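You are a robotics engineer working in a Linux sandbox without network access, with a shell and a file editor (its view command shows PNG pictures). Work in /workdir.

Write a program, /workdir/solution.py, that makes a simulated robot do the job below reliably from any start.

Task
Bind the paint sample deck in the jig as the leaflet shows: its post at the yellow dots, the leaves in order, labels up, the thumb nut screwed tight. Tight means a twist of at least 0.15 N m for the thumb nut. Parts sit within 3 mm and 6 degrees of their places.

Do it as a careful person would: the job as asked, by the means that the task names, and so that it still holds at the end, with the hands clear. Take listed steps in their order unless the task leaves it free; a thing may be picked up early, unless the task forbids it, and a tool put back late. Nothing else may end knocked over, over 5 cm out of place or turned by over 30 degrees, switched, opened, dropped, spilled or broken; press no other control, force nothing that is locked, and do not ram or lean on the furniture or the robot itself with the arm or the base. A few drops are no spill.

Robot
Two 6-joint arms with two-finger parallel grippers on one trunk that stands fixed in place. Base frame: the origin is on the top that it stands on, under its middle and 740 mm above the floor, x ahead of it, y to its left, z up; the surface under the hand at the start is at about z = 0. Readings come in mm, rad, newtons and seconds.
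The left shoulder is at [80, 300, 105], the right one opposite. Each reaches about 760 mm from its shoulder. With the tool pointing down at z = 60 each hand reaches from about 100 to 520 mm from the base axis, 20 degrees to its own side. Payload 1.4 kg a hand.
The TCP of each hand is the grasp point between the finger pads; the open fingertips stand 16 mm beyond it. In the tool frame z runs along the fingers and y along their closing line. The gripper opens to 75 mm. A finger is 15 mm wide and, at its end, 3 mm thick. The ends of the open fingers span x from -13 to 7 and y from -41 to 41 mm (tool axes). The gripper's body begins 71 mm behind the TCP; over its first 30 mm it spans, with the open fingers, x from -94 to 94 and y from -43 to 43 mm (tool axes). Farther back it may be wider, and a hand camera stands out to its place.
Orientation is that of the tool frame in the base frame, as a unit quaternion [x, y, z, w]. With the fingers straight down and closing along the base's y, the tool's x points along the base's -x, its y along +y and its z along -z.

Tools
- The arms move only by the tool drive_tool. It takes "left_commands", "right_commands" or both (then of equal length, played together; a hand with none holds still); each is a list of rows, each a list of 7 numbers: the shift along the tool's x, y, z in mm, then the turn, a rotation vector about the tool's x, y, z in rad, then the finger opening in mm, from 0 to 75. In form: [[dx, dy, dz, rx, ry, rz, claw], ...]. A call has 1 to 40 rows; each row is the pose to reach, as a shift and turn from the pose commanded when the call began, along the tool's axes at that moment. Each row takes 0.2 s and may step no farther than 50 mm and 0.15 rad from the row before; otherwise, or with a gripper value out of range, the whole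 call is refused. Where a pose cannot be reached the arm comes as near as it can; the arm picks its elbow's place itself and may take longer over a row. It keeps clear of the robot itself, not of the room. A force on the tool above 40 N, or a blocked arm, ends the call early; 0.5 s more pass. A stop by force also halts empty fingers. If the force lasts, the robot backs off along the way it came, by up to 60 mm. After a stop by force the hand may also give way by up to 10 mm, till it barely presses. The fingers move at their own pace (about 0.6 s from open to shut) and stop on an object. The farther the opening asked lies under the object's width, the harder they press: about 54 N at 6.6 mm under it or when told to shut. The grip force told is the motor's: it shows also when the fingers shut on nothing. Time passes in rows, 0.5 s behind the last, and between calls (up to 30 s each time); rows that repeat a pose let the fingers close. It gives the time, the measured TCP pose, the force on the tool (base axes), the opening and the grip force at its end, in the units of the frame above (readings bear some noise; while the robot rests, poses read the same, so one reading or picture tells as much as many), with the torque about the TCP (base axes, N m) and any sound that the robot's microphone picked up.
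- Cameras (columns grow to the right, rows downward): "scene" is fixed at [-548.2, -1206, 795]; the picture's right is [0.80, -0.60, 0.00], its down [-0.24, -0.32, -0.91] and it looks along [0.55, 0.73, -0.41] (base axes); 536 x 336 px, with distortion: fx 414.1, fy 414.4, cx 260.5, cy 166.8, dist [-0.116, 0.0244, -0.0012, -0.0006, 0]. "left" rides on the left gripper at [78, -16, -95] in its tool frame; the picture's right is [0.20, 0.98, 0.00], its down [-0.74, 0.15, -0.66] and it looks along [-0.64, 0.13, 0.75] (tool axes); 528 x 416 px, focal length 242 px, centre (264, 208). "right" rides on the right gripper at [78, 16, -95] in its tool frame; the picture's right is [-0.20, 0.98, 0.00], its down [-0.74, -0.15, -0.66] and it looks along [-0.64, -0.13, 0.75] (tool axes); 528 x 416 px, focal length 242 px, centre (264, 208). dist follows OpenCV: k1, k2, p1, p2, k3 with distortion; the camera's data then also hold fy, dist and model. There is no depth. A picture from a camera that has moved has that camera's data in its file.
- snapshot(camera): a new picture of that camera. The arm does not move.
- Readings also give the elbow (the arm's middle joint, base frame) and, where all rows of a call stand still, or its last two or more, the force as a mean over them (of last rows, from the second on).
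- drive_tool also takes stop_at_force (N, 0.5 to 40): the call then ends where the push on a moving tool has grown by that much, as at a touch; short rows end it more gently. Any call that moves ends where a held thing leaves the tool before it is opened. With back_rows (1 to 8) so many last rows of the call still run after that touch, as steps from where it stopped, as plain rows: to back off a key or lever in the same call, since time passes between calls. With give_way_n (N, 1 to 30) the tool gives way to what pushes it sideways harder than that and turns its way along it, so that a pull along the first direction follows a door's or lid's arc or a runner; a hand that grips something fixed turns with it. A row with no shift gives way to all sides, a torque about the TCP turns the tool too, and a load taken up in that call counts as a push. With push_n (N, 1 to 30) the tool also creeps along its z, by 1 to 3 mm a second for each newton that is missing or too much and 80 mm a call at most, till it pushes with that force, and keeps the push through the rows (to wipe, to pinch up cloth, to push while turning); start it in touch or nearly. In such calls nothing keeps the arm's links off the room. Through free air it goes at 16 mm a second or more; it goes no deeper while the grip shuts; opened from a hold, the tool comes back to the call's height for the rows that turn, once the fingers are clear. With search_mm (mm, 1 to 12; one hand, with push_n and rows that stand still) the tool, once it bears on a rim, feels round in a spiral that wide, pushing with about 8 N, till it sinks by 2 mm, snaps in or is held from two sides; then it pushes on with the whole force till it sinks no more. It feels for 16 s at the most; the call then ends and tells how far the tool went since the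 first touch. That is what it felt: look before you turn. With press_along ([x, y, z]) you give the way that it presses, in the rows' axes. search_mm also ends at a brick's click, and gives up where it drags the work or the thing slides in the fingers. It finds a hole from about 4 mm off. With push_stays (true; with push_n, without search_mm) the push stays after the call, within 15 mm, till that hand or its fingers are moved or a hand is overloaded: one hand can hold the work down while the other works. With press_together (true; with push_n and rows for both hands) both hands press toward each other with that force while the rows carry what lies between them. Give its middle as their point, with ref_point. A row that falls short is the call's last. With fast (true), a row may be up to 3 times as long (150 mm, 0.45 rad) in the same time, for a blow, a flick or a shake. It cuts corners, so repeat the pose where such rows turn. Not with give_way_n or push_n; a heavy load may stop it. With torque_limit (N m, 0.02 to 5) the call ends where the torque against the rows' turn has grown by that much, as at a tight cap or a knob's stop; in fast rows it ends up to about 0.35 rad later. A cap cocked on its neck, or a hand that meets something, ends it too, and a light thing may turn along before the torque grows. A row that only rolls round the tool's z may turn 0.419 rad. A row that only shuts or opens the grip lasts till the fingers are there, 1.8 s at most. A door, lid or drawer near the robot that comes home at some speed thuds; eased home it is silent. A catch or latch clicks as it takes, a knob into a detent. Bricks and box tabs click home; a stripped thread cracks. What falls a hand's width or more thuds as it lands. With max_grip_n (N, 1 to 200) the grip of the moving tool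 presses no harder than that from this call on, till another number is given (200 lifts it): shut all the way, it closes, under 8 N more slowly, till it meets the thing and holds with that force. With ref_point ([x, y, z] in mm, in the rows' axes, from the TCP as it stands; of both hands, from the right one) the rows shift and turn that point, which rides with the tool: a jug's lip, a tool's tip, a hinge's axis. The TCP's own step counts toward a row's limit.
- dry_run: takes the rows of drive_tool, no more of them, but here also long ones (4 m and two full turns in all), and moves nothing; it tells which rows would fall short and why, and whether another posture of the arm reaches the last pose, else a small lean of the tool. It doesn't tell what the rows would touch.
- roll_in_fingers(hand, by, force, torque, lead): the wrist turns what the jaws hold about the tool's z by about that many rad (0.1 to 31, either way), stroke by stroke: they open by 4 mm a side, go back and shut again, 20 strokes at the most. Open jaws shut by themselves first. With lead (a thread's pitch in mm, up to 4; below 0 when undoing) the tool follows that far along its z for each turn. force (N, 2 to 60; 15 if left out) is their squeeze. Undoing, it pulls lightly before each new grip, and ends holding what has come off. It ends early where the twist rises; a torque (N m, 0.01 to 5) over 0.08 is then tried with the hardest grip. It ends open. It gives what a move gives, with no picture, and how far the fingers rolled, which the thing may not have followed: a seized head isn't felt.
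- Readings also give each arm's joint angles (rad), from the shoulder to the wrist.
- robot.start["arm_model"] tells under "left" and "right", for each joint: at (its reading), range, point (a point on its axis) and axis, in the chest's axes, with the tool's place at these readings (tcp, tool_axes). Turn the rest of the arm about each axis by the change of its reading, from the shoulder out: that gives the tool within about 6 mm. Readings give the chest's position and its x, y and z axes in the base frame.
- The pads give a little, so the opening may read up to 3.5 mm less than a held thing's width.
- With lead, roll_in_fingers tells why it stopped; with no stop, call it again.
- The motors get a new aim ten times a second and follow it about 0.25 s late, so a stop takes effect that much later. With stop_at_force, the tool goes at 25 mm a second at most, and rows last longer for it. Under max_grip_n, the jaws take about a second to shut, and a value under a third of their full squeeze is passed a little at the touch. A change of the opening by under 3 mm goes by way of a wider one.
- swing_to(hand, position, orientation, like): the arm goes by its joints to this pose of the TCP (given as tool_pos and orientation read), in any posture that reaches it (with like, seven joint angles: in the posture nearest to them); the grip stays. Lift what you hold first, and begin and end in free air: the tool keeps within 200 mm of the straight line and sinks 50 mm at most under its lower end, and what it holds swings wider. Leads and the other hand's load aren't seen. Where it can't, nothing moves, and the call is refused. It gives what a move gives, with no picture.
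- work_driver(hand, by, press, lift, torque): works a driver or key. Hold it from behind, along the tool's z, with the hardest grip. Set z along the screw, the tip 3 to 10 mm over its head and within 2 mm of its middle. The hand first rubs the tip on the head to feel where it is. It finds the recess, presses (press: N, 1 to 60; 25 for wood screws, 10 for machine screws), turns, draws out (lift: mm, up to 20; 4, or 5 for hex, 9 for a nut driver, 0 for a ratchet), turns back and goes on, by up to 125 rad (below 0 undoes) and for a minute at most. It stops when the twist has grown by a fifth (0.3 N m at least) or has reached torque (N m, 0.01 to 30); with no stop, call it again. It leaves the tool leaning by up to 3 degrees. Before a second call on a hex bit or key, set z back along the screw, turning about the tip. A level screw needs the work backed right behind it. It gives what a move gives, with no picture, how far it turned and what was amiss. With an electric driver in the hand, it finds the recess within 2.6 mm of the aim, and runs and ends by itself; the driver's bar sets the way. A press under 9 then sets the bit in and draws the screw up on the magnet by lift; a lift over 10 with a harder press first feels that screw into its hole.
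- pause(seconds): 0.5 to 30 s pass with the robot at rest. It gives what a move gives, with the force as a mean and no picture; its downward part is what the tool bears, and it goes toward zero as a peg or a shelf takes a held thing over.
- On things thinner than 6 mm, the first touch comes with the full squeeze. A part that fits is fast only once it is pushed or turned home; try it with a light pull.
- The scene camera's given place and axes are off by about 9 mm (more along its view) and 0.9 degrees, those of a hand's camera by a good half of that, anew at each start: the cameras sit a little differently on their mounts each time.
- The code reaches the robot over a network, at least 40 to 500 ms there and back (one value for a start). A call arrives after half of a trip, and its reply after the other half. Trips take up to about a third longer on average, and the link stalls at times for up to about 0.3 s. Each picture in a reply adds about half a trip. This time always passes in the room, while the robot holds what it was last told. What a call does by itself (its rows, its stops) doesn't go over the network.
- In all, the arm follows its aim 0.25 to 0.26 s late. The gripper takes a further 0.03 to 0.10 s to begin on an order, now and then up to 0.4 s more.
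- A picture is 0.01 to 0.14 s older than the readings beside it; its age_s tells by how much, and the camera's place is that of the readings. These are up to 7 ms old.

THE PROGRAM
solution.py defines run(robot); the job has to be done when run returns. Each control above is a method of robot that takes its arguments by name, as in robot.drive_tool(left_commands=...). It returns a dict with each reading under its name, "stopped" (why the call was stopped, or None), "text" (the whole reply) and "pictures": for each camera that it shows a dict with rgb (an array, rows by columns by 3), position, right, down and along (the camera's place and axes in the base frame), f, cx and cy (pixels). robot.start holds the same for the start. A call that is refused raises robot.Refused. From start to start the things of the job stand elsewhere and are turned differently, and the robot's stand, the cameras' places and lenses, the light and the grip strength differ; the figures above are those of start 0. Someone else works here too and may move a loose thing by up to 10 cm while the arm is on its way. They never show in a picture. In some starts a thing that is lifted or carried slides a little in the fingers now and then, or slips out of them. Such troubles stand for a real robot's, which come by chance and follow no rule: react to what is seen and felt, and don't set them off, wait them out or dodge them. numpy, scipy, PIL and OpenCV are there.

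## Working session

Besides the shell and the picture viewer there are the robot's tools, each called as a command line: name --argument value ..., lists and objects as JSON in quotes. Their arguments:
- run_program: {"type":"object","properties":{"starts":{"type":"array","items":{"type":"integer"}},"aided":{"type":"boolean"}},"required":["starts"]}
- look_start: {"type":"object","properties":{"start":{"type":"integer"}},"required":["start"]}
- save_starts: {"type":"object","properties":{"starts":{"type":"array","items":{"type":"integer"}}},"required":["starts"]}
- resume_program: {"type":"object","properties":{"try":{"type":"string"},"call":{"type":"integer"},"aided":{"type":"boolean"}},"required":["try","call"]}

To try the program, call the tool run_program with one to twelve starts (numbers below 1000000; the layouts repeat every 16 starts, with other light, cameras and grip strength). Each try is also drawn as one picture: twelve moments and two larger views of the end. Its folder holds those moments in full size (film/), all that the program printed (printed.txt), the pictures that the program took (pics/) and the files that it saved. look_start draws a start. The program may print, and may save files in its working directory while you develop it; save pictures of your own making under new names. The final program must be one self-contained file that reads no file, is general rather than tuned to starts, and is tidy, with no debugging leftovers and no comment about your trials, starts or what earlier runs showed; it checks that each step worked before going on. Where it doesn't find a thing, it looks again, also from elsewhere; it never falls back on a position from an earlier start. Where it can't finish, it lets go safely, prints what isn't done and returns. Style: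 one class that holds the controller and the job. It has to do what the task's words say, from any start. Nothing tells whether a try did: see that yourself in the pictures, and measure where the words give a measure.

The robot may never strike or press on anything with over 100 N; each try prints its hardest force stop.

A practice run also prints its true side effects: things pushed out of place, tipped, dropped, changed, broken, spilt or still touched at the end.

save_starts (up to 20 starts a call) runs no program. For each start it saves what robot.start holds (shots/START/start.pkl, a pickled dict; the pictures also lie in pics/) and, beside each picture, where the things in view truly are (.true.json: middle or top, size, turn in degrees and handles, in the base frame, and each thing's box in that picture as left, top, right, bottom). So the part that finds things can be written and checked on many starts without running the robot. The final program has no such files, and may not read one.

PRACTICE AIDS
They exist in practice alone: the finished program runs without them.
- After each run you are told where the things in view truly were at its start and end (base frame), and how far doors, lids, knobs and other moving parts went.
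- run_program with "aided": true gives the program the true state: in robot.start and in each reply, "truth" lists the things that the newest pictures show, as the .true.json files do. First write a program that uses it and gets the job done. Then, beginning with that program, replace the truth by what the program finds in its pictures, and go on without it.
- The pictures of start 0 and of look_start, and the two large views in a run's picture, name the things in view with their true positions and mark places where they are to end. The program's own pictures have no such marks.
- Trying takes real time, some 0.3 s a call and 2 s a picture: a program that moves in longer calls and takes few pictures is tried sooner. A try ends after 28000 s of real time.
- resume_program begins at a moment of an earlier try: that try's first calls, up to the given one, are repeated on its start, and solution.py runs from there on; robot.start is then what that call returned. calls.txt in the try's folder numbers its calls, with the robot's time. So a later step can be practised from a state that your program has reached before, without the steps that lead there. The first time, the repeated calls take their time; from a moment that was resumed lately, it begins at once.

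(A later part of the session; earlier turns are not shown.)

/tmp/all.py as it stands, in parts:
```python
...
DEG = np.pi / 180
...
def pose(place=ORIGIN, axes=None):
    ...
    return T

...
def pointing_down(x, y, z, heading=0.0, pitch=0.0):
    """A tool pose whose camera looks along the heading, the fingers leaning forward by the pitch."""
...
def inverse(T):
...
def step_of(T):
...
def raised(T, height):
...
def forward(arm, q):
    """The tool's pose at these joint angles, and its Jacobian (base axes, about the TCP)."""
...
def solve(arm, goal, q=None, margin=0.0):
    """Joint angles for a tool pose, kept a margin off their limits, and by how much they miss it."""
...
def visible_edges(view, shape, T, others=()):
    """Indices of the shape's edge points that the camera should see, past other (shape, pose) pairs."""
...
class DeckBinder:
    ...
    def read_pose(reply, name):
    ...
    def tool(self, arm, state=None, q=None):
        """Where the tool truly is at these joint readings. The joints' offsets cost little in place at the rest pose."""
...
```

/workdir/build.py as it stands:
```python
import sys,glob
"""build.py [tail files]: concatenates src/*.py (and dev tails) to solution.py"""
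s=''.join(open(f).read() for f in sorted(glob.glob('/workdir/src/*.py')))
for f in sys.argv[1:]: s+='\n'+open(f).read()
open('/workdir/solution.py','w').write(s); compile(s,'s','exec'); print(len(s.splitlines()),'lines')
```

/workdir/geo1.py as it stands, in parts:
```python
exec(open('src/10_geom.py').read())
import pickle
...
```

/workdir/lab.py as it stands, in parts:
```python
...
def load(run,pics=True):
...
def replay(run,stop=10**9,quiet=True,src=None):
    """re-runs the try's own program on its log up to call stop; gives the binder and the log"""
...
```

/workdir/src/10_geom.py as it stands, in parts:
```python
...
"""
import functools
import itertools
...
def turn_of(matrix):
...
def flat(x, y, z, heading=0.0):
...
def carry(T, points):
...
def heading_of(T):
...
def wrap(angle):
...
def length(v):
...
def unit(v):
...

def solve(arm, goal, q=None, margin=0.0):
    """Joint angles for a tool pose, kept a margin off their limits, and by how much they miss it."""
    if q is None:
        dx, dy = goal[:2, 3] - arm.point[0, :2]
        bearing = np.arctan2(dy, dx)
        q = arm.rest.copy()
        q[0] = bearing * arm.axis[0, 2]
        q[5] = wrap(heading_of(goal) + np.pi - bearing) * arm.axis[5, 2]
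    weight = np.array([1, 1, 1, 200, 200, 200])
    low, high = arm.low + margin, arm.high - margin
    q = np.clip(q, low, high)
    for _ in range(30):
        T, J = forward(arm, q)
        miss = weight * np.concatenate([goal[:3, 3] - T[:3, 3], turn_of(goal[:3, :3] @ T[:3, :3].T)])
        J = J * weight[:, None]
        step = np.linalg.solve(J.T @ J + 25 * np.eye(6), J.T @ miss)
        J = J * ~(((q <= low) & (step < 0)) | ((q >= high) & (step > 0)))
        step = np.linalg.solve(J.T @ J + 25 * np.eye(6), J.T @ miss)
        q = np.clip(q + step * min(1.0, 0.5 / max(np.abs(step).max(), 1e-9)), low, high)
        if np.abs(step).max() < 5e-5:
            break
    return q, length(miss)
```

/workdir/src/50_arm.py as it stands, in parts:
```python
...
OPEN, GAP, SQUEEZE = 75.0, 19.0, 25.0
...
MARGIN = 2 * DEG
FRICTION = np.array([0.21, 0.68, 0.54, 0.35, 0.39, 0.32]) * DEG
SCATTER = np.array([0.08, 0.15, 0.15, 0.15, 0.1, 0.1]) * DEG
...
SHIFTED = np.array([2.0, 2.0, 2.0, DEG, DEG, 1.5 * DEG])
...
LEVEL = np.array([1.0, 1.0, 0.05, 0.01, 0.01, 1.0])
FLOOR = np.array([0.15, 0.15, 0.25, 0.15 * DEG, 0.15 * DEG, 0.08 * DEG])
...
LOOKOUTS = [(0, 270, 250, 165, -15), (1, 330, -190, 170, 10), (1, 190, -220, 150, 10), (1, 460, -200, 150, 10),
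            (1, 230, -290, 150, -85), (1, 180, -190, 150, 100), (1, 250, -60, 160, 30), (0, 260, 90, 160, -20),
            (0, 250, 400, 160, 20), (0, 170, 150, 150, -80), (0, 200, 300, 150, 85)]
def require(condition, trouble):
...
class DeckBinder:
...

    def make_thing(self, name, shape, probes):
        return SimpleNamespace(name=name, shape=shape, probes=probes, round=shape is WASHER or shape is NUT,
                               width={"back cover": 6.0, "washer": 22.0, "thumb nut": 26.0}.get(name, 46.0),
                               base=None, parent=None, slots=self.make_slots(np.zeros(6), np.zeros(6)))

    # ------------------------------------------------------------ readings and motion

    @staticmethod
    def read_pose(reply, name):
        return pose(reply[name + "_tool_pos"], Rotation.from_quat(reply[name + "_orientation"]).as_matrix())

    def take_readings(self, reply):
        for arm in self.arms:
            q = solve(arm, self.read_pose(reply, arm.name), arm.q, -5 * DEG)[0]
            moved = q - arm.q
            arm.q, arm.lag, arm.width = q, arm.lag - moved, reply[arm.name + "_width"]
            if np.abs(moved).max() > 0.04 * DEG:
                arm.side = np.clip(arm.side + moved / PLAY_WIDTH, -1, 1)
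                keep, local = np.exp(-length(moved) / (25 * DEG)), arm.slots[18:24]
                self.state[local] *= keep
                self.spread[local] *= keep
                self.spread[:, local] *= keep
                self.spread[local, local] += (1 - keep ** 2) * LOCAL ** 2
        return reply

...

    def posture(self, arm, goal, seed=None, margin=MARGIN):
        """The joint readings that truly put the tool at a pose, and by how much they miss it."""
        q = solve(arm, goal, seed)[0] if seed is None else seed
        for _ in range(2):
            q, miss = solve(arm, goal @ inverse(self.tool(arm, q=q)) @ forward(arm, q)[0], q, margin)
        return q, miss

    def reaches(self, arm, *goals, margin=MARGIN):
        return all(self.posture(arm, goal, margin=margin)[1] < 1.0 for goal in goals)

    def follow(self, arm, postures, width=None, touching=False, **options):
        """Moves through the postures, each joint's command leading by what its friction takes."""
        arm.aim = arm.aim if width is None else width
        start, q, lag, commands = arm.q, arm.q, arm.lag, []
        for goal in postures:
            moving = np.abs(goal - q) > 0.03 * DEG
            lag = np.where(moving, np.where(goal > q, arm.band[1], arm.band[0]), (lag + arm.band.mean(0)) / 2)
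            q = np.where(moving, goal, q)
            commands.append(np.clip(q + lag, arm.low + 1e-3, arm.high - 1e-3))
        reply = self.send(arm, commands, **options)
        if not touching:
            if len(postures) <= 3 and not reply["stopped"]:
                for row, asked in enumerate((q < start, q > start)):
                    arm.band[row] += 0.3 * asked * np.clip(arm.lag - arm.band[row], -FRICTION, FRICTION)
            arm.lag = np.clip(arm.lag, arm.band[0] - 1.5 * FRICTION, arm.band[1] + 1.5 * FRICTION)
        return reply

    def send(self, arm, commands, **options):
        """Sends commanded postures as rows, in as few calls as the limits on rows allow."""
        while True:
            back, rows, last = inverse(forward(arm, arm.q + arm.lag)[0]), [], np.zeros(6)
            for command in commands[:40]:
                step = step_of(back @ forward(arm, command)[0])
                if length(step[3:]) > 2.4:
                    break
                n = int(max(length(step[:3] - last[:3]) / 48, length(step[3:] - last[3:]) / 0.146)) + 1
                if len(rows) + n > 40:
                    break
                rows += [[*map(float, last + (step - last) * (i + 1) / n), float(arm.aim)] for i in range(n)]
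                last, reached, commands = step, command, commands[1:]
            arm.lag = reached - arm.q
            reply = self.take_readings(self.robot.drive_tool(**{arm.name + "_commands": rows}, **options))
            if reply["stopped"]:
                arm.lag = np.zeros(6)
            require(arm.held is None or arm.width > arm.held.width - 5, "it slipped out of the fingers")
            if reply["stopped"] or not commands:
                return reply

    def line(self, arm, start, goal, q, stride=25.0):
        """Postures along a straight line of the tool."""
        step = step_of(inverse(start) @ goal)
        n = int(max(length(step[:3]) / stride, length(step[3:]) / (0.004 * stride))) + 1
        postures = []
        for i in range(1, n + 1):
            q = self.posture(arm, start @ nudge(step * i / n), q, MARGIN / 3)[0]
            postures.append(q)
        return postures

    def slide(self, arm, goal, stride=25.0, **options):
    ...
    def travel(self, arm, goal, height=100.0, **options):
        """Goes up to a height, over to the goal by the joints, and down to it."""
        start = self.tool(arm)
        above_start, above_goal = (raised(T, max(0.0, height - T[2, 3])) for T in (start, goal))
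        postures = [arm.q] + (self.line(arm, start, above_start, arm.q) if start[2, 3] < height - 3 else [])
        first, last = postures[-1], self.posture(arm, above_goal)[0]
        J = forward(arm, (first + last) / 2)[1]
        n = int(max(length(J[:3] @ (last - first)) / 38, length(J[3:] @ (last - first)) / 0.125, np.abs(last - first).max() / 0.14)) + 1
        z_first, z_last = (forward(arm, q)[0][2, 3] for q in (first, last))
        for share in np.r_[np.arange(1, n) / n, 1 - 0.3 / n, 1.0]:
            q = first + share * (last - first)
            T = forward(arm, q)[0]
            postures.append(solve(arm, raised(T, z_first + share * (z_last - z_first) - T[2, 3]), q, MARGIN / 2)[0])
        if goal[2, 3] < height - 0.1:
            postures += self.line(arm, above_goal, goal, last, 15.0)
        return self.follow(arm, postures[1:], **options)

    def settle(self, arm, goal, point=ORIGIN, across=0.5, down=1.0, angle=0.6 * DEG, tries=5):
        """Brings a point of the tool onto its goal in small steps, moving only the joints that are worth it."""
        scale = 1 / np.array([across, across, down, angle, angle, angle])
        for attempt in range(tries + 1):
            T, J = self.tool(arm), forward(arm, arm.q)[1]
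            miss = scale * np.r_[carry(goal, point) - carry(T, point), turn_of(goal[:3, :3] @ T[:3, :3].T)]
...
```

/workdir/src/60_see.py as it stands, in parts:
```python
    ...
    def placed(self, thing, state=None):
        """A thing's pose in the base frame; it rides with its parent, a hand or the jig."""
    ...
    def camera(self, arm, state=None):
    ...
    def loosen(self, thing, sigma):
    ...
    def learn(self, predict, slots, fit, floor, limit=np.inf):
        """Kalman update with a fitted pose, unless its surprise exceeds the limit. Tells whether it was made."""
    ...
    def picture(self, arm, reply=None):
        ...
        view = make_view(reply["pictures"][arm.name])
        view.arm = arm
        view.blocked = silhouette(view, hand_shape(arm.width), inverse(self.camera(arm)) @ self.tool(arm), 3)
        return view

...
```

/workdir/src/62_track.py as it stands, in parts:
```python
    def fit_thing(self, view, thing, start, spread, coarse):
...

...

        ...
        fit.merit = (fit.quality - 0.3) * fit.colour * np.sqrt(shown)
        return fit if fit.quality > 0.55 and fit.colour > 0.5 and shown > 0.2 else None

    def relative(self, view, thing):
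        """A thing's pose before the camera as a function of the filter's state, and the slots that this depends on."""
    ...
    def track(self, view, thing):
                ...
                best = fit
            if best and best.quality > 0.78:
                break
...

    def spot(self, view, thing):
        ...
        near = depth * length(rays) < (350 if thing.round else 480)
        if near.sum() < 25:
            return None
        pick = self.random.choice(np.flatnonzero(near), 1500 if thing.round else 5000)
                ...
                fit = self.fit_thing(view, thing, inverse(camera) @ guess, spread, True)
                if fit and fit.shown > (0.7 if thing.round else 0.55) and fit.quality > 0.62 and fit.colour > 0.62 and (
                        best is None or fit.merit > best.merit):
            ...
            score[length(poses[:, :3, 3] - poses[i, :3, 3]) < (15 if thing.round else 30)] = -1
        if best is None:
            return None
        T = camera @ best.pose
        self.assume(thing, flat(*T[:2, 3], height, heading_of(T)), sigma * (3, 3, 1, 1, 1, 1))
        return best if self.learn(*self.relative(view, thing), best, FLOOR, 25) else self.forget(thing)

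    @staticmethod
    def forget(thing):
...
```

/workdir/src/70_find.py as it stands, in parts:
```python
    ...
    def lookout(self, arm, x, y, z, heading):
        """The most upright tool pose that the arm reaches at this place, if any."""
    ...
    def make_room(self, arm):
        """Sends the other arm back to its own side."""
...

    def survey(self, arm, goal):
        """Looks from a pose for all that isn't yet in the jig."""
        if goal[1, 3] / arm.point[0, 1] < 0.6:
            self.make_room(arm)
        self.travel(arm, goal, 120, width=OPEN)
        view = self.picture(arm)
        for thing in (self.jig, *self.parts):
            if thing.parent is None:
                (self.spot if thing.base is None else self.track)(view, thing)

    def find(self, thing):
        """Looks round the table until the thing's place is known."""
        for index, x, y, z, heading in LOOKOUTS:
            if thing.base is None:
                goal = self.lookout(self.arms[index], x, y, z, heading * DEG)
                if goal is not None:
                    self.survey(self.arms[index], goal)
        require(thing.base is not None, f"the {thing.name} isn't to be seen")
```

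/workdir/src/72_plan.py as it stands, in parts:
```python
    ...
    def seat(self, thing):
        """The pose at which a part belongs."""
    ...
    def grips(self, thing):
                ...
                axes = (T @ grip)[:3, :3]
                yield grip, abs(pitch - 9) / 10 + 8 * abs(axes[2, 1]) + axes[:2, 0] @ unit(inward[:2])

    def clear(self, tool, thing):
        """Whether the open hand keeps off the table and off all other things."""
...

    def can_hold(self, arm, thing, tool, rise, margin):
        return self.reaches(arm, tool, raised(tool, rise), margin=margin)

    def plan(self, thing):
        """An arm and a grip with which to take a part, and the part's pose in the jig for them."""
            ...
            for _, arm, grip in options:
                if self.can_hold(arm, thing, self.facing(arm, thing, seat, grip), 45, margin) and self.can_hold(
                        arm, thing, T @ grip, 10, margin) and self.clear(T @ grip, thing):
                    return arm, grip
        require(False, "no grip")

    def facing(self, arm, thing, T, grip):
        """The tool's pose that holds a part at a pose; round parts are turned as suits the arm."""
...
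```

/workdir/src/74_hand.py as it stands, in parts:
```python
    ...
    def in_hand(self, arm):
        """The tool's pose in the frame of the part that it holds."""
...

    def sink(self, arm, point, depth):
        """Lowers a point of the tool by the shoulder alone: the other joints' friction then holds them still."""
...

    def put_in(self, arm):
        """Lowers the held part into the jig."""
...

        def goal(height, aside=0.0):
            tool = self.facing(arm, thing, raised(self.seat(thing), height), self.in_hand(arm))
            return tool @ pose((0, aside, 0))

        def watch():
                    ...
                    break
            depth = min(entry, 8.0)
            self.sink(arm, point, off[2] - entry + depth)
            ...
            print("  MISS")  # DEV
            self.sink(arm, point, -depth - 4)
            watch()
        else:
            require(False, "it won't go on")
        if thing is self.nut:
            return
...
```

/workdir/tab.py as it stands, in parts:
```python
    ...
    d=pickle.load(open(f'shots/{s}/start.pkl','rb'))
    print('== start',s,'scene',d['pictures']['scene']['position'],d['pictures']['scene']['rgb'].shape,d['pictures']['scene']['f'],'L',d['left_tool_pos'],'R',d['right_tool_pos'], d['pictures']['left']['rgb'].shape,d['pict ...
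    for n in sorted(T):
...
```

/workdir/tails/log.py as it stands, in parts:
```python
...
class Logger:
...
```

```bash
cd /workdir && python3 - <<'E'
s=open('src/50_arm.py').read()
a=s.index('        if not touching:'); b=s.index('        return reply',a)
s=s[:a]+'''        if not touching and len(postures) <= 3 and not self.fell_short(reply):
            for row, asked in enumerate((q < start, q > start)):
                arm.band[row] += 0.3 * asked * np.clip(arm.lag - arm.band[row], -FRICTION, FRICTION)
'''+s[b:]
s=s.replace('''            if reply["stopped"]:
                arm.lag = np.zeros(6)
''','''            if self.fell_short(reply):
                arm.lag = np.zeros(6)
''').replace('''if reply["stopped"] or not commands:''','''if self.fell_short(reply) or not commands:''')
s=s.replace('''    def take_readings(''','''    @staticmethod
    def fell_short(reply):
        return bool(reply["stopped"]) or "out of reach" in reply["text"]

    def take_readings(''')
open('src/50_arm.py','w').write(s)
E
cat > tails/e1.py <<'E'
def run(robot):
    R=Logger(robot); b=DeckBinder(R); L,A=b.arms
    def txt(r): return [l for l in r['text'].split('\n') if not l.startswith(('left_','right_','chest','truth','time'))]
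    for q in ([0,0,85,87,90,0],[20,40,40,87,90,0],[20,40,40,87,75,-50]):
        q=np.array(q)*DEG; b.follow(A,list(np.linspace(A.q,q,10)[1:])+[q]*3); print((A.q/DEG).round(1),(A.lag/DEG).round(1))
    rng=np.random.default_rng(0)
    for i in range(6):
        T=pointing_down(300+rng.normal()*30,-150+rng.normal()*60,120,0,20*DEG) if i<3 else T@pose(rng.normal(size=3)*3*(i==4)); q=solve(A,T)[0]; q0=A.q; t=R.t
        r=b.take_readings(R.swing_to(hand='right',position=list(map(float,T[:3,3])),orientation=list(map(float,Rotation.from_matrix(T[:3,:3]).as_quat())))); A.lag=q-A.q
        print('swing',round(R.t-t,1),((A.q-q0)/DEG).round(1),(A.lag/DEG).round(2),txt(r))
        if i>=2:
            for d in (3,-3): b.follow(A,list(np.linspace(A.q,A.q+d*DEG,5)[1:])); print('   ',(A.lag/DEG).round(2))
    for T in (pointing_down(160,-194,57,83*DEG,15*DEG),pointing_down(160,-194,57,140*DEG,15*DEG)):
        rows=[[*map(float,step_of(inverse(forward(A,A.q+A.lag)[0])@X)),30.] for X in (raised(T,60),T)]
        r=R.dry_run(right_commands=rows); print({k:v for k,v in r.items() if k!='pictures'})
E
python3 build.py tails/log.py tails/e1.py
```

```text
1030 lines
```

run_program --starts '[1]'

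```text
start 1: the program ran to its end; ended at 28 s after 19 calls; force stops 0; side effects: none; picture: runs/011_start1/film.png
truly, at the start (base frame, mm): binding jig middle [330.0, 50.0, 31.0], turned -90.0 degrees; back cover middle [453.0, -213.0, 38.0], turned 180.0 degrees; purple sample leaf middle [309.0, 300.0, 20.0], turned -96.0 degrees; blue sample leaf middle [385.0, -213.0, 20.0], turned 180.0 degrees; teal sample leaf middle [323.0, 435.0, 20.0], turned -96.0 degrees; green sample leaf middle [294.0, 165.0, 20.0], turned -96.0 degrees; yellow sample leaf middle [521.0, -213.0, 20.0], turned 180.0 degrees; orange sample leaf middle [316.0, 368.0, 20.0], turned -96.0 degrees; red sample leaf middle [301.0, 233.0, 20.0], turned -96.0 degrees; front cover middle [317.0, -213.0, 20.0], turned 180.0 degrees; thumb nut middle [151.0, -316.0, 7.0], turned -171.0 degrees; leaf board middle [309.0, 300.0, 9.0], turned -96.0 degrees; cover board middle [385.0, -213.0, 12.0], turned 180.0 degrees; blue printed t-shirt middle [415.0, -437.0, 37.0], its own corners (two of the hem, then the upper outer ends) [[335.0, -445.0, 6.0], [408.0, -429.0, 5.0], [461.0, -537.0, 5.0], [359.0, -367.0, 5.0]], the middle of its top edge [507.0, -461.0, 6.0], 20% lying open; shirt tub middle [420.0, -450.0, 45.0], turned -90.0 degrees; sample deck leaflet middle [549.0, 157.0, 133.0], turned -93.0 degrees
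truly, at the end (base frame, mm): binding jig middle [330.0, 50.0, 31.0], turned -90.0 degrees; back cover middle [453.0, -213.0, 38.0], turned 180.0 degrees; purple sample leaf middle [309.0, 300.0, 20.0], turned -96.0 degrees; blue sample leaf middle [385.0, -213.0, 20.0], turned 180.0 degrees; teal sample leaf middle [323.0, 435.0, 20.0], turned -96.0 degrees; green sample leaf middle [294.0, 165.0, 20.0], turned -96.0 degrees; yellow sample leaf middle [521.0, -213.0, 20.0], turned 180.0 degrees; orange sample leaf middle [316.0, 368.0, 20.0], turned -96.0 degrees; red sample leaf middle [301.0, 233.0, 20.0], turned -96.0 degrees; front cover middle [317.0, -213.0, 20.0], turned 180.0 degrees; black washer middle [247.0, -178.0, 20.0], turned 180.0 degrees; thumb nut middle [151.0, -316.0, 7.0], turned -171.0 degrees; leaf board middle [309.0, 300.0, 9.0], turned -96.0 degrees; cover board middle [385.0, -213.0, 12.0], turned 180.0 degrees; sample deck leaflet middle [549.0, 157.0, 133.0], turned -93.0 degrees; blue printed t-shirt middle [415.0, -437.0, 37.0], its own corners (two of the hem, then the upper outer ends) [[335.0, -445.0, 6.0], [408.0, -429.0, 5.0], [461.0, -537.0, 5.0], [359.0, -367.0, 5.0]], the middle of its top edge [507.0, -461.0, 6.0], 20% lying open
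[-0.   0.2 85.  86.9 90.1 -0. ] [ 0.  -0.3  0.1  0.1 -0.1 -0. ]
[19.8 40.  39.7 83.  89.9  0.1] [ 0.2  0.1  0.3  4.1  0.1 -0.1]
[ 20.   40.1  40.   83.2  75.6 -49.9] [ 0.  -0.1  0.   3.9 -0.6 -0.1]
swing 1.7 [ 11.7 -44.7  68.7 -24.9  24.4  79.8] [ 0.29 -0.92  1.81 -0.55  0.49  0.48] []
swing 0.9 [ 0.9  3.1 -1.8 -0.5  0.5  1.1] [ 0.13  0.56 -0.68 -0.21  0.27  0.17] []
swing 0.9 [ 6.7 -2.9  2.5  1.1  1.9  6.6] [ 0.25 -0.46  0.4   0.36  0.31  0.24] []
    [0.39 0.44 0.48 0.36 0.74 0.23]
    [-0.36 -0.69 -0.38 -0.53 -0.79 -0.34]
swing 0.8 [ 0.1 -0.3  0.  -0.   0.1  0. ] [ 0.22 -0.45  0.47  0.19  0.2   0.1 ] []
    [0.03 0.36 0.74 0.25 0.33 0.36]
    [-0.27 -0.67 -0.57 -0.52 -0.48 -0.27]
swing 0.8 [-0.7 -0.  -0.  -0.1 -0.2 -0.5] [-0.13 -0.44  0.14  0.06  0.   -0.04] []
    [0.32 0.59 0.48 0.38 0.53 0.17]
    [-0.14 -0.77 -0.33 -0.68 -0.38 -0.17]
swing 0.9 [ 0.1 -0.3  0.1 -0.2  0.1  0.1] [-0.03 -0.3   0.17 -0.04  0.09 -0.18] []
    [0.23 0.53 0.53 0.5  0.47 0.47]
    [-0.46 -0.71 -0.43 -0.67 -0.61 -0.46]
{'stopped': None, 'text': 'every row is in reach', 'every row is in reach': ''}
{'stopped': None, 'text': 'every row is in reach', 'every row is in reach': ''}
```

```bash
cd /workdir && python3 - <<'E'
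from lab import *
b,L=replay('010_start1',30); a=b.arms[1]
for q in ([0,.2,85,86.9,90,0],[19.8,40,39.7,83,89.9,0],[20,40.1,40,83.2,75.6,-49.9],a.q/DEG):
    q=np.array(q)*DEG; print((solve(a,b.tool(a,q=q),q,-.3)[0]/DEG).round(1))
b,L=replay('010_start2',30); a=b.arms[1]; print((solve(a,b.tool(a),a.q,-.3)[0]/DEG).round(1),a.q/DEG)
b,L=replay('010_start5',23); a=b.arms[1]; print((solve(a,b.tool(a),a.q,-.3)[0]/DEG).round(1),a.q/DEG)
L=load('011',False)
for n,k,r in L[1:4]: print(r['right_joint angles'],r['right_elbow'],r['right_tool_pos'],r['right_wrist_torque'],r['right_wrist_force'], (solve(a,DeckBinder.read_pose(r,'right'),None,-.2)[0]).round(3).tolist())
print(a.point,a.axis)
E
```

```text
[ 1.3  3.3 81.8 90.7 91.9 -2.2]
[20.  49.4 22.6 94.4 91.7 -3.3]
[ 20.2  49.3  23.4  94.3  77.4 -53.2]
[ 46.1  59.7  12.5  93.8  76.9 -54.4]
[ 47.1  59.4   9.   97.  100.1  45.9] [ 48.8   50.39  26.16  85.12 101.77  45.37]
[ 49.9  40.   51.5  83.6  75.9 -69.1] [ 49.78  40.61  50.03  85.11  75.17 -72.91]
[0.0, 0.003, 0.0, 1.484, 1.517, 1.573, 0.0] [80.9, -299.9, 369.0] [309.6, -300.6, 205.3] [0.0, 0.03, 0.0] [-1.3, -1.3, -1.6] [-0.001, 0.004, 1.483, 1.517, 1.573, -0.001]
[0.346, 0.698, 0.0, 0.693, 1.449, 1.567, 0.003] [239.0, -235.9, 306.9] [482.9, -147.3, 167.5] [0.16, -0.39, -0.05] [-2.2, -1.3, -1.3] [0.345, 0.698, 0.693, 1.448, 1.569, 0.002]
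[0.347, 0.7, 0.0, 0.702, 1.45, 1.318, -0.869] [239.1, -235.1, 306.9] [493.1, -133.3, 166.5] [0.11, -0.38, -0.01] [1.1, 0.4, -0.1] [0.348, 0.7, 0.7, 1.451, 1.319, -0.872]
[[  60.  -299.9   64.2]
 [  80.  -299.7  105.1]
 [ 193.3 -298.8  343.6]
 [ 444.7 -296.8  364.3]
 [ 482.9 -296.6  289.6]
 [ 442.7 -296.6  255. ]] [[ 0.    0.    1.  ]
 [-0.01  1.    0.  ]
 [-0.01  1.    0.  ]
 [-0.01  1.    0.  ]
 [-1.   -0.01  0.02]
 [-0.02  0.01 -1.  ]]
```

```bash
cd /workdir && python3 - <<'E'
s=open('src/10_geom.py').read()
a=s.index('def solve(')
s=s[:a]+'''def solve(arm, goal, q=None, margin=0.0):
    """Joint angles for a tool pose, kept a margin off their limits; out of reach, the place counts most."""
    if q is None:
        dx, dy = goal[:2, 3] - arm.point[0, :2]
        bearing = np.arctan2(dy, dx)
        q = arm.rest.copy()
        q[0] = bearing * arm.axis[0, 2]
        q[5] = wrap(heading_of(goal) + np.pi - bearing) * arm.axis[5, 2]
    weight = np.array([1, 1, 1, 50, 50, 50])
    low, high = arm.low + margin, arm.high - margin
    q = np.clip(q, low, high)
    for _ in range(30):
        T, J = forward(arm, q)
        miss = weight * np.concatenate([goal[:3, 3] - T[:3, 3], turn_of(goal[:3, :3] @ T[:3, :3].T)])
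        J = J * weight[:, None]
        step = np.linalg.solve(J.T @ J + 9 * np.eye(6), J.T @ miss)
        J = J * ~(((q <= low) & (step < 0)) | ((q >= high) & (step > 0)))
        step = np.linalg.solve(J.T @ J + 9 * np.eye(6), J.T @ miss)
        q = np.clip(q + step * min(1.0, 0.5 / max(np.abs(step).max(), 1e-9)), low, high)
        if np.abs(step).max() < 5e-5:
            break
    return q
'''
open('src/10_geom.py','w').write(s)
s=open('src/50_arm.py').read()
a=s.index('    def posture('); b=s.index('    def follow(')
s=s[:a]+'''    def posture(self, arm, goal, seed=None, margin=MARGIN):
        """The joint readings that truly put the tool at a pose. Both they and the true angles keep within the limits."""
        q = solve(arm, goal, seed, margin)
        goal = forward(arm, q)[0]
        for _ in range(2):
            q = solve(arm, goal @ inverse(self.tool(arm, q=q)) @ forward(arm, q)[0], q, margin)
        return q

    def reaches(self, arm, *goals, margin=MARGIN):
        misses = (step_of(inverse(goal) @ self.tool(arm, q=self.posture(arm, goal, margin=margin))) for goal in goals)
        return all(length(miss[:3]) < 1.5 and length(miss[3:]) < 0.3 * DEG for miss in misses)

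'''+s[b:]
s=s.replace("arm.q, -5 * DEG)[0]","arm.q, -5 * DEG)").replace("q, MARGIN / 3)[0]","q, MARGIN / 3)").replace("self.posture(arm, above_goal)[0]","self.posture(arm, above_goal)").replace("q, MARGIN / 2)[0])","q, MARGIN / 2))")
s=s.replace('''            if self.fell_short(reply):
                arm.lag = np.zeros(6)
''','''            if self.fell_short(reply):
                self.resume(arm, reply)
''')
s=s.replace('''    def line(self''','''    def resume(self, arm, reply):
        """Commands the pose at which the arm stands, so that the command is known again."""
        arm.lag = np.zeros(6)
        with contextlib.suppress(self.robot.Refused):
            self.take_readings(self.robot.swing_to(hand=arm.name, position=reply[arm.name + "_tool_pos"], orientation=reply[
                arm.name + "_orientation"], like=reply[arm.name + "_joint angles"]))

    def line(self''')
s=s.replace("base=None, parent=None,","base=None, parent=None, last=None, sought=set(),")
open('src/50_arm.py','w').write(s)
s=open('src/10_geom.py').read().replace("import functools","import contextlib\nimport functools"); open('src/10_geom.py','w').write(s)
s=open('src/60_see.py').read()
s=s.replace("        view.arm = arm\n","        view.arm, arm.view = arm, view\n"); open('src/60_see.py','w').write(s)
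s=open('src/62_track.py').read()
s=s.replace("return fit if fit.quality > 0.55 and","return fit if fit.quality > (0.45 if thing is self.jig else 0.55) and")
s=s.replace("and fit.quality > 0.62 and fit.colour > 0.62","and fit.colour > 0.62")
s=s.replace("best.quality > 0.78","best.quality > (0.68 if thing is self.jig else 0.78)")
a=s.index("    @staticmethod\n    def forget")
s=s[:a]+'''    def forget(self, thing):
        thing.last, thing.sought = self.placed(thing)[:3, 3], set()
        thing.base = thing.parent = None
'''
s=s.replace('''        return best if self.learn(*self.relative(view, thing), best, FLOOR, 25) else self.forget(thing)
''','''        if not self.learn(*self.relative(view, thing), best, FLOOR, 25):
            thing.base = None
        return thing.base is not None
''').replace('''        if near.sum() < 25:
            return None''','''        if near.sum() < 25:
            return False''').replace('''        if best is None:
            return None
        T = camera''','''        if best is None:
            return False
        T = camera''')
open('src/62_track.py','w').write(s)
s=open('src/70_find.py').read()
a=s.index("    def survey(")
s=s[:a]+'''    def survey(self, place):
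        """Looks from one place for all that isn't yet in the jig."""
        arm = self.arms[place[0]]
        goal = self.lookout(arm, *place[1:4], place[4] * DEG)
        if goal is None:
            return
        if goal[1, 3] / arm.point[0, 1] < 0.6:
            self.make_room(arm)
        self.travel(arm, goal, 120, width=OPEN)
        view = self.picture(arm)
        for thing in (self.jig, *self.parts):
            thing.sought.add(place)
            if thing.parent is None:
                (self.spot if thing.base is None else self.track)(view, thing)

    def find(self, thing):
        """Looks round the table until the thing's place is known, first near where it was last."""
        places = LOOKOUTS if thing.last is None else sorted(LOOKOUTS, key=lambda place: length(
            thing.last[:2] - carry(flat(*place[1:4], place[4] * DEG), (30, 0, 0))[:2]))
        for place in places:
            if thing.base is None and place not in thing.sought:
                self.survey(place)
        thing.sought = set()
        require(thing.base is not None, f"the {thing.name} isn't to be seen")
'''
open('src/70_find.py','w').write(s)
s=open('src/72_plan.py').read()
s=s.replace('''                yield grip, abs(pitch - 9) / 10 + 8 * abs(axes[2, 1]) + axes[:2, 0] @ unit(inward[:2])
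''','''                cost = abs(pitch - 9) / 10 + 8 * abs(axes[2, 1]) + axes[:2, 0] @ unit(inward[:2])
                yield grip, cost + (thing is self.back) * np.cos(heading) ** 2
''')
a=s.index("    def can_hold"); b=s.index("    def plan(")
s=s[:a]+'''    def can_hold(self, arm, tool, rise, margin):
        return self.reaches(arm, tool, raised(tool, rise), margin=margin)

    def passes_dry_run(self, arm, tool):
        """Whether the robot's own body leaves room for the hand there."""
        back = inverse(forward(arm, arm.q + arm.lag)[0])
        steps = (step_of(back @ forward(arm, self.posture(arm, raised(tool, height)))[0]) for height in (60, -5))
        reply = self.robot.dry_run(**{arm.name + "_commands": [[*map(float, step), OPEN] for step in steps]})
        print("  dry", reply["text"][:300])  # DEV
        return "row 2" not in reply["text"]

'''+s[b:]
s=s.replace('''                if self.can_hold(arm, thing, self.facing(arm, thing, seat, grip), 45, margin) and self.can_hold(
                        arm, thing, T @ grip, 10, margin) and self.clear(T @ grip, thing):
''','''                if (self.can_hold(arm, self.facing(arm, thing, seat, grip), 45, margin) and self.can_hold(arm, T @ grip, 10, margin)
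                        and self.clear(T @ grip, thing) and self.passes_dry_run(arm, T @ grip)):
''')
open('src/72_plan.py','w').write(s)
s=open('src/74_hand.py').read()
a=s.index("        self.make_room(arm)\n        top"); b=s.index("            depth = min(entry, 8.0)")
s=s[:a]+'''        self.make_room(arm)
        top = max(entry, 36.0) if thing is self.back else entry
        self.loosen(self.jig, SHIFTED * LEVEL)
        aside = max((goal(top + 22, y) for y in (0, -35, 35, -60, 60)), key=lambda tool: self.prospect(arm, tool))
        print("  aside", (inverse(goal(top + 22)) @ aside)[:3, 3])  # DEV
        self.travel(arm, aside)
        require(watch()[0][1], "the jig isn't where it was")
        self.slide(arm, goal(top + 10), 10)
        watch()
        if thing is self.back:
            self.settle(arm, goal(top + 6), carry(inverse(self.in_hand(arm)), (-58, 0, 0)), 1.5, 3, 1.5 * DEG, 4)
            self.slide(arm, goal(entry + 9), 4)
            watch()
        for attempt in range(3):
            for _ in range(3):
                point = carry(inverse(self.in_hand(arm)), bottom)
                self.settle(arm, goal(entry + 4.5), point, 0.55, 2.0, 1.5 * DEG, 8)
                off = watch()[1]
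                if length(off[:2]) < 0.75:
                    break
'''+s[b:]
s=s.replace('''            tool = self.facing(arm, thing, raised(self.seat(thing), height), self.in_hand(arm))
            return tool @ pose((0, aside, 0))
''','''            return self.facing(arm, thing, self.seat(thing) @ pose((0, aside, height)), self.in_hand(arm))
''')
s=s.replace('''    def put_in(self''','''    def prospect(self, arm, tool):
        """How much of the jig and the post the camera would see past the held part, from this pose of the tool."""
        to_camera = inverse(self.camera(arm))
        held = [(arm.held.shape, to_camera @ self.placed(arm.held))]
        to_camera = to_camera @ self.tool(arm) @ inverse(tool)
        return sum(weight * len(visible_edges(arm.view, thing.shape, to_camera @ self.placed(thing), held))
                   for thing, weight in ((self.jig, 1), (self.post, 10)) if thing.base is not None)

    def put_in(self''')
s=s.replace("self.sink(arm, point, -depth - 4)","self.sink(arm, point, -depth - 6)")
open('src/74_hand.py','w').write(s)
E
python3 build.py tails/log.py tails/j1.py
```

```text
1063 lines
```

run_program --starts '[1,2]'

```text
start 1: the program ran to its end; ended at 55 s after 45 calls; force stops 0; side effects: swatch back is still touched; picture: runs/012_start1/film.png
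truly, at the start (base frame, mm): binding jig middle [330.0, 50.0, 31.0], turned -90.0 degrees; back cover middle [453.0, -213.0, 38.0], turned 180.0 degrees; purple sample leaf middle [309.0, 300.0, 20.0], turned -96.0 degrees; blue sample leaf middle [385.0, -213.0, 20.0], turned 180.0 degrees; teal sample leaf middle [323.0, 435.0, 20.0], turned -96.0 degrees; green sample leaf middle [294.0, 165.0, 20.0], turned -96.0 degrees; yellow sample leaf middle [521.0, -213.0, 20.0], turned 180.0 degrees; orange sample leaf middle [316.0, 368.0, 20.0], turned -96.0 degrees; red sample leaf middle [301.0, 233.0, 20.0], turned -96.0 degrees; front cover middle [317.0, -213.0, 20.0], turned 180.0 degrees; thumb nut middle [151.0, -316.0, 7.0], turned -171.0 degrees; leaf board middle [309.0, 300.0, 9.0], turned -96.0 degrees; cover board middle [385.0, -213.0, 12.0], turned 180.0 degrees; blue printed t-shirt middle [415.0, -437.0, 37.0], its own corners (two of the hem, then the upper outer ends) [[335.0, -445.0, 6.0], [408.0, -429.0, 5.0], [461.0, -537.0, 5.0], [359.0, -367.0, 5.0]], the middle of its top edge [507.0, -461.0, 6.0], 20% lying open; shirt tub middle [420.0, -450.0, 45.0], turned -90.0 degrees; sample deck leaflet middle [549.0, 157.0, 133.0], turned -93.0 degrees
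truly, at the end (base frame, mm): binding jig middle [330.0, 50.0, 31.0], turned -90.0 degrees; back cover middle [329.0, 50.0, 52.0], turned -90.0 degrees; purple sample leaf middle [309.0, 300.0, 20.0], turned -96.0 degrees; blue sample leaf middle [385.0, -213.0, 20.0], turned -180.0 degrees; teal sample leaf middle [323.0, 435.0, 20.0], turned -96.0 degrees; green sample leaf middle [294.0, 165.0, 20.0], turned -96.0 degrees; yellow sample leaf middle [521.0, -213.0, 20.0], turned -180.0 degrees; orange sample leaf middle [316.0, 368.0, 20.0], turned -96.0 degrees; red sample leaf middle [301.0, 233.0, 20.0], turned -96.0 degrees; front cover middle [317.0, -213.0, 20.0], turned -180.0 degrees; leaf board middle [309.0, 300.0, 9.0], turned -96.0 degrees; sample deck leaflet middle [549.0, 157.0, 133.0], turned -93.0 degrees; cover board middle [385.0, -213.0, 12.0], turned -180.0 degrees
mount True
mount True
back cover call 0 t 0
  dry every row is in reach
  plan right 7 20
  at grip [ 0.71  0.76  0.28 -0.26  0.21  0.02]
  width 5.1
  in hand [ 0.97 -0.3   2.18 -0.33  0.06 -0.54]
  aside [0. 0. 0.]
  watch [(193, 0.87), (484, 0.56), None] [ 5.92 -4.05 53.42] [ 0.33  0.25 -0.45] 16
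  watch [(193, 0.91), (443, 0.72), None] [-0.08 -1.01 39.57] [-0.56  0.44 -0.1 ] 18
  watch [(170, 0.91), (445, 0.63), None] [-1.08 -1.24  9.88] [-0.45  0.55 -0.1 ] 20
  watch [(169, 0.95), (441, 0.64), None] [-0.6  -0.27  6.36] [-0.14  0.22 -0.1 ] 29
  watch [(162, 0.99), (412, 0.64), None] [-1.62 -1.21  2.77] [-0.57  0.92 -0.31] 31
  MISS
  watch [(170, 0.88), (441, 0.63), None] [-1.14 -0.89  9.64] [-0.21  0.37 -0.36] 33
  watch [(170, 0.91), (434, 0.64), None] [-0.1   0.21  9.81] [0.12 0.03 0.18] 36
  watch [(164, 0.98), (400, 0.65), None] [-0.64 -0.63  2.1 ] [-0.52  0.43  0.2 ] 38
  MISS
  watch [(172, 0.87), (437, 0.64), None] [-0.06 -0.03  8.5 ] [ 0.05 -0.14  0.14] 40
  watch [(172, 0.88), (438, 0.63), None] [-0.09 -0.05  8.49] [ 0.07 -0.15  0.12] 41
  watch [(166, 0.97), (413, 0.65), None] [-1.44 -1.3   3.05] [-0.55  0.79 -0.14] 43
  MISS
  watch [(169, 0.96), (442, 0.61), None] [-1.23 -0.91  7.68] [-0.13  0.36 -0.08] 45
  FAIL it won't go on

start 2: the program ran to its end; ended at 68 s after 41 calls; force stops 0; side effects: swatch back is still touched; picture: runs/012_start2/film.png
truly, at the start (base frame, mm): binding jig middle [330.0, 50.0, 31.0], turned -90.0 degrees; back cover middle [152.0, -250.0, 20.0], turned -8.0 degrees; purple sample leaf middle [331.0, 312.0, 20.0], turned -94.0 degrees; blue sample leaf middle [385.0, -213.0, 20.0], turned -180.0 degrees; teal sample leaf middle [341.0, 448.0, 20.0], turned -94.0 degrees; green sample leaf middle [321.0, 176.0, 20.0], turned -94.0 degrees; yellow sample leaf middle [521.0, -213.0, 20.0], turned -180.0 degrees; orange sample leaf middle [336.0, 380.0, 20.0], turned -94.0 degrees; red sample leaf middle [326.0, 244.0, 20.0], turned -94.0 degrees; front cover middle [317.0, -213.0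, 20.0], turned -180.0 degrees; thumb nut middle [223.0, -243.0, 15.0], turned -62.0 degrees; leaf board middle [331.0, 312.0, 9.0], turned -94.0 degrees; cover board middle [385.0, -213.0, 12.0], turned -180.0 degrees; blue printed t-shirt middle [415.0, -437.0, 37.0], its own corners (two of the hem, then the upper outer ends) [[335.0, -445.0, 6.0], [408.0, -429.0, 5.0], [461.0, -537.0, 5.0], [359.0, -367.0, 5.0]], the middle of its top edge [507.0, -461.0, 6.0], 20% lying open; shirt tub middle [420.0, -450.0, 45.0], turned -90.0 degrees; sample deck leaflet middle [566.0, 160.0, 133.0], turned -94.0 degrees
truly, at the end (base frame, mm): binding jig middle [330.0, 50.0, 31.0], turned -90.0 degrees; back cover middle [331.0, 51.0, 53.0], turned -90.0 degrees; purple sample leaf middle [331.0, 312.0, 20.0], turned -94.0 degrees; blue sample leaf middle [385.0, -213.0, 20.0], turned -180.0 degrees; teal sample leaf middle [341.0, 448.0, 20.0], turned -94.0 degrees; green sample leaf middle [321.0, 176.0, 20.0], turned -94.0 degrees; yellow sample leaf middle [521.0, -213.0, 20.0], turned -180.0 degrees; orange sample leaf middle [336.0, 380.0, 20.0], turned -94.0 degrees; red sample leaf middle [326.0, 244.0, 20.0], turned -94.0 degrees; front cover middle [317.0, -213.0, 20.0], turned -180.0 degrees; thumb nut middle [223.0, -243.0, 15.0], turned -62.0 degrees; leaf board middle [331.0, 312.0, 9.0], turned -94.0 degrees; sample deck leaflet middle [566.0, 160.0, 133.0], turned -94.0 degrees; cover board middle [385.0, -213.0, 12.0], turned -180.0 degrees
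mount True
mount True
back cover call 0 t 0
  dry every row is in reach
  plan right 141 15
  at grip [-0.46 -0.13 -0.51  0.63 -0.09 -0.17]
  width 5.0
  in hand [-1.16  2.38  0.38  2.29  1.04 -0.43]
  aside [-29.54  17.57   6.61]
  watch [(151, 0.92), (285, 0.79), None] [ 7.63 31.28 47.75] [ 0.17 -3.64 -0.08] 18
  watch [(150, 0.93), (224, 0.71), None] [-4.11  0.13 40.67] [-0.8   0.88  0.09] 20
  watch [(150, 0.97), (229, 0.73), None] [ 0.2  -0.24  7.55] [-0.7   0.09  0.03] 23
  watch [(150, 0.97), (229, 0.72), None] [ 0.12 -0.36  7.64] [-0.71 -0.06 -0.01] 24
  watch [(143, 0.91), (268, 0.77), None] [-0.84 -1.62  2.57] [-1.16  0.05 -0.43] 26
  MISS
  watch [(149, 0.96), (240, 0.73), None] [ 0.14 -0.36  8.7 ] [-0.52 -0.4  -0.41] 28
  watch [(149, 0.95), (242, 0.74), None] [ 0.19 -0.33  8.6 ] [-0.53 -0.4  -0.39] 29
  watch [(143, 0.95), (265, 0.77), None] [-1.   -2.14  3.31] [-1.25 -0.37 -0.72] 31
  MISS
  watch [(150, 0.96), (226, 0.73), None] [-0.25 -0.95  7.12] [-0.84 -0.63 -0.49] 33
  watch [(150, 0.97), (224, 0.72), None] [0.61 0.08 7.54] [-0.45 -0.79 -0.38] 37
  watch [(149, 0.97), (228, 0.75), None] [ 0.41 -0.18  5.56] [-0.65 -0.57 -0.21] 39
  MISS
  watch [(149, 0.98), (253, 0.74), None] [ 0.91 -0.05 10.18] [-0.27 -1.05 -0.18] 41
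  FAIL it won't go on
```

```bash
cd /workdir && python3 - <<'E'
s=open('src/50_arm.py').read()
a=s.index('    def settle(')
s=s[:a]+'''    def point_rates(self, arm, point):
        """How each joint moves a point of the tool and turns the tool."""
        T, J = forward(arm, arm.q)
        return np.vstack([J[:3] + np.cross(J[3:].T, T[:3, :3] @ point).T, J[3:]])

    def sink_way(self, arm, point):
        """How the shoulder moves a point of the tool for each millimetre that it lifts it."""
        rate = self.point_rates(arm, point)[:3, 1]
        return rate / rate[2]

    def sink(self, arm, point, depth):
        """Lowers a point of the tool by the shoulder alone, while their friction holds the other joints still."""
        step = -depth / self.point_rates(arm, point)[2, 1] * np.eye(6)[1]
        self.follow(arm, [arm.q + share * step for share in np.linspace(0, 1, int(abs(depth) / 2) + 3)[1:]], touching=True)

    def settle(self, arm, goal, point, across, down, angle, tries):
        """Brings a point of the tool onto its goal in small steps, moving only the joints that are worth it.

        Its miss across is taken along the way that it would sink.
        """
        scale = np.diag(1 / np.array([across, across, down, angle, angle, angle]))
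        scale[:2, 2] = -self.sink_way(arm, point)[:2] / across
        for _ in range(tries):
            T, J = self.tool(arm), scale @ self.point_rates(arm, point)
            miss = scale @ np.r_[carry(goal, point) - carry(T, point), turn_of(goal[:3, :3] @ T[:3, :3].T)]
            if max(length(miss[:2]), abs(miss[2]), length(miss[3:])) < 1:
                return
            plans = []
            for used in itertools.product((0, 1), repeat=6):
                step = np.linalg.solve((J * used).T @ (J * used) + np.eye(6) / (3 * DEG) ** 2, (J * used).T @ miss)
                step = np.clip(arm.q + step, arm.low + MARGIN / 3, arm.high - MARGIN / 3) - arm.q
                doubt = SCATTER * used * np.where(step * arm.side < 0, 1.5, 1.0)
                plans.append((((J @ step - miss) ** 2).sum() + 0.25 * ((J * doubt) ** 2).sum(), step))
            step = min(plans, key=lambda plan: plan[0])[1]
            if np.abs(step).max() < 0.03 * DEG:
                return
            play = self.state[arm.slots[12:18]] * (np.sign(step) - arm.side) * (step != 0)
            self.follow(arm, [arm.q + step - play] * 2)
'''
open('src/50_arm.py','w').write(s)
s=open('src/74_hand.py').read()
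a=s.index('    def sink('); b=s.index('    def prospect(')
s=s[:a]+s[b:]
a=s.index("        for attempt in range(3):"); b=s.index("        else:\n            require(False")
s=s[:a]+'''        for attempt in range(3):
            for _ in range(3):
                point = carry(inverse(self.in_hand(arm)), bottom)
                way = self.sink_way(arm, point)
                self.settle(arm, pose(5 * way) @ goal(entry - 0.5), point, 0.55, 2.0, 1.5 * DEG, 8)
                off = watch()[1]
                if length(off[:2] - way[:2] * (off[2] - entry + 0.5)) < 0.75:
                    break
            depth = min(entry, 8.0)
            self.sink(arm, point, off[2] - entry + depth + 2)
            self.loosen(thing, 0.5 * SHIFTED)
            self.loosen(self.jig, 0.2 * SHIFTED * LEVEL)
            off = watch()[1]
            if off[2] < entry - depth / 2 or thing is self.nut:
                break
            print("  MISS")  # DEV
            self.sink(arm, point, -depth - 6)
            watch()
'''+s[b:]
open('src/74_hand.py','w').write(s)
E
python3 build.py tails/log.py tails/j1.py
```

```text
1074 lines
```

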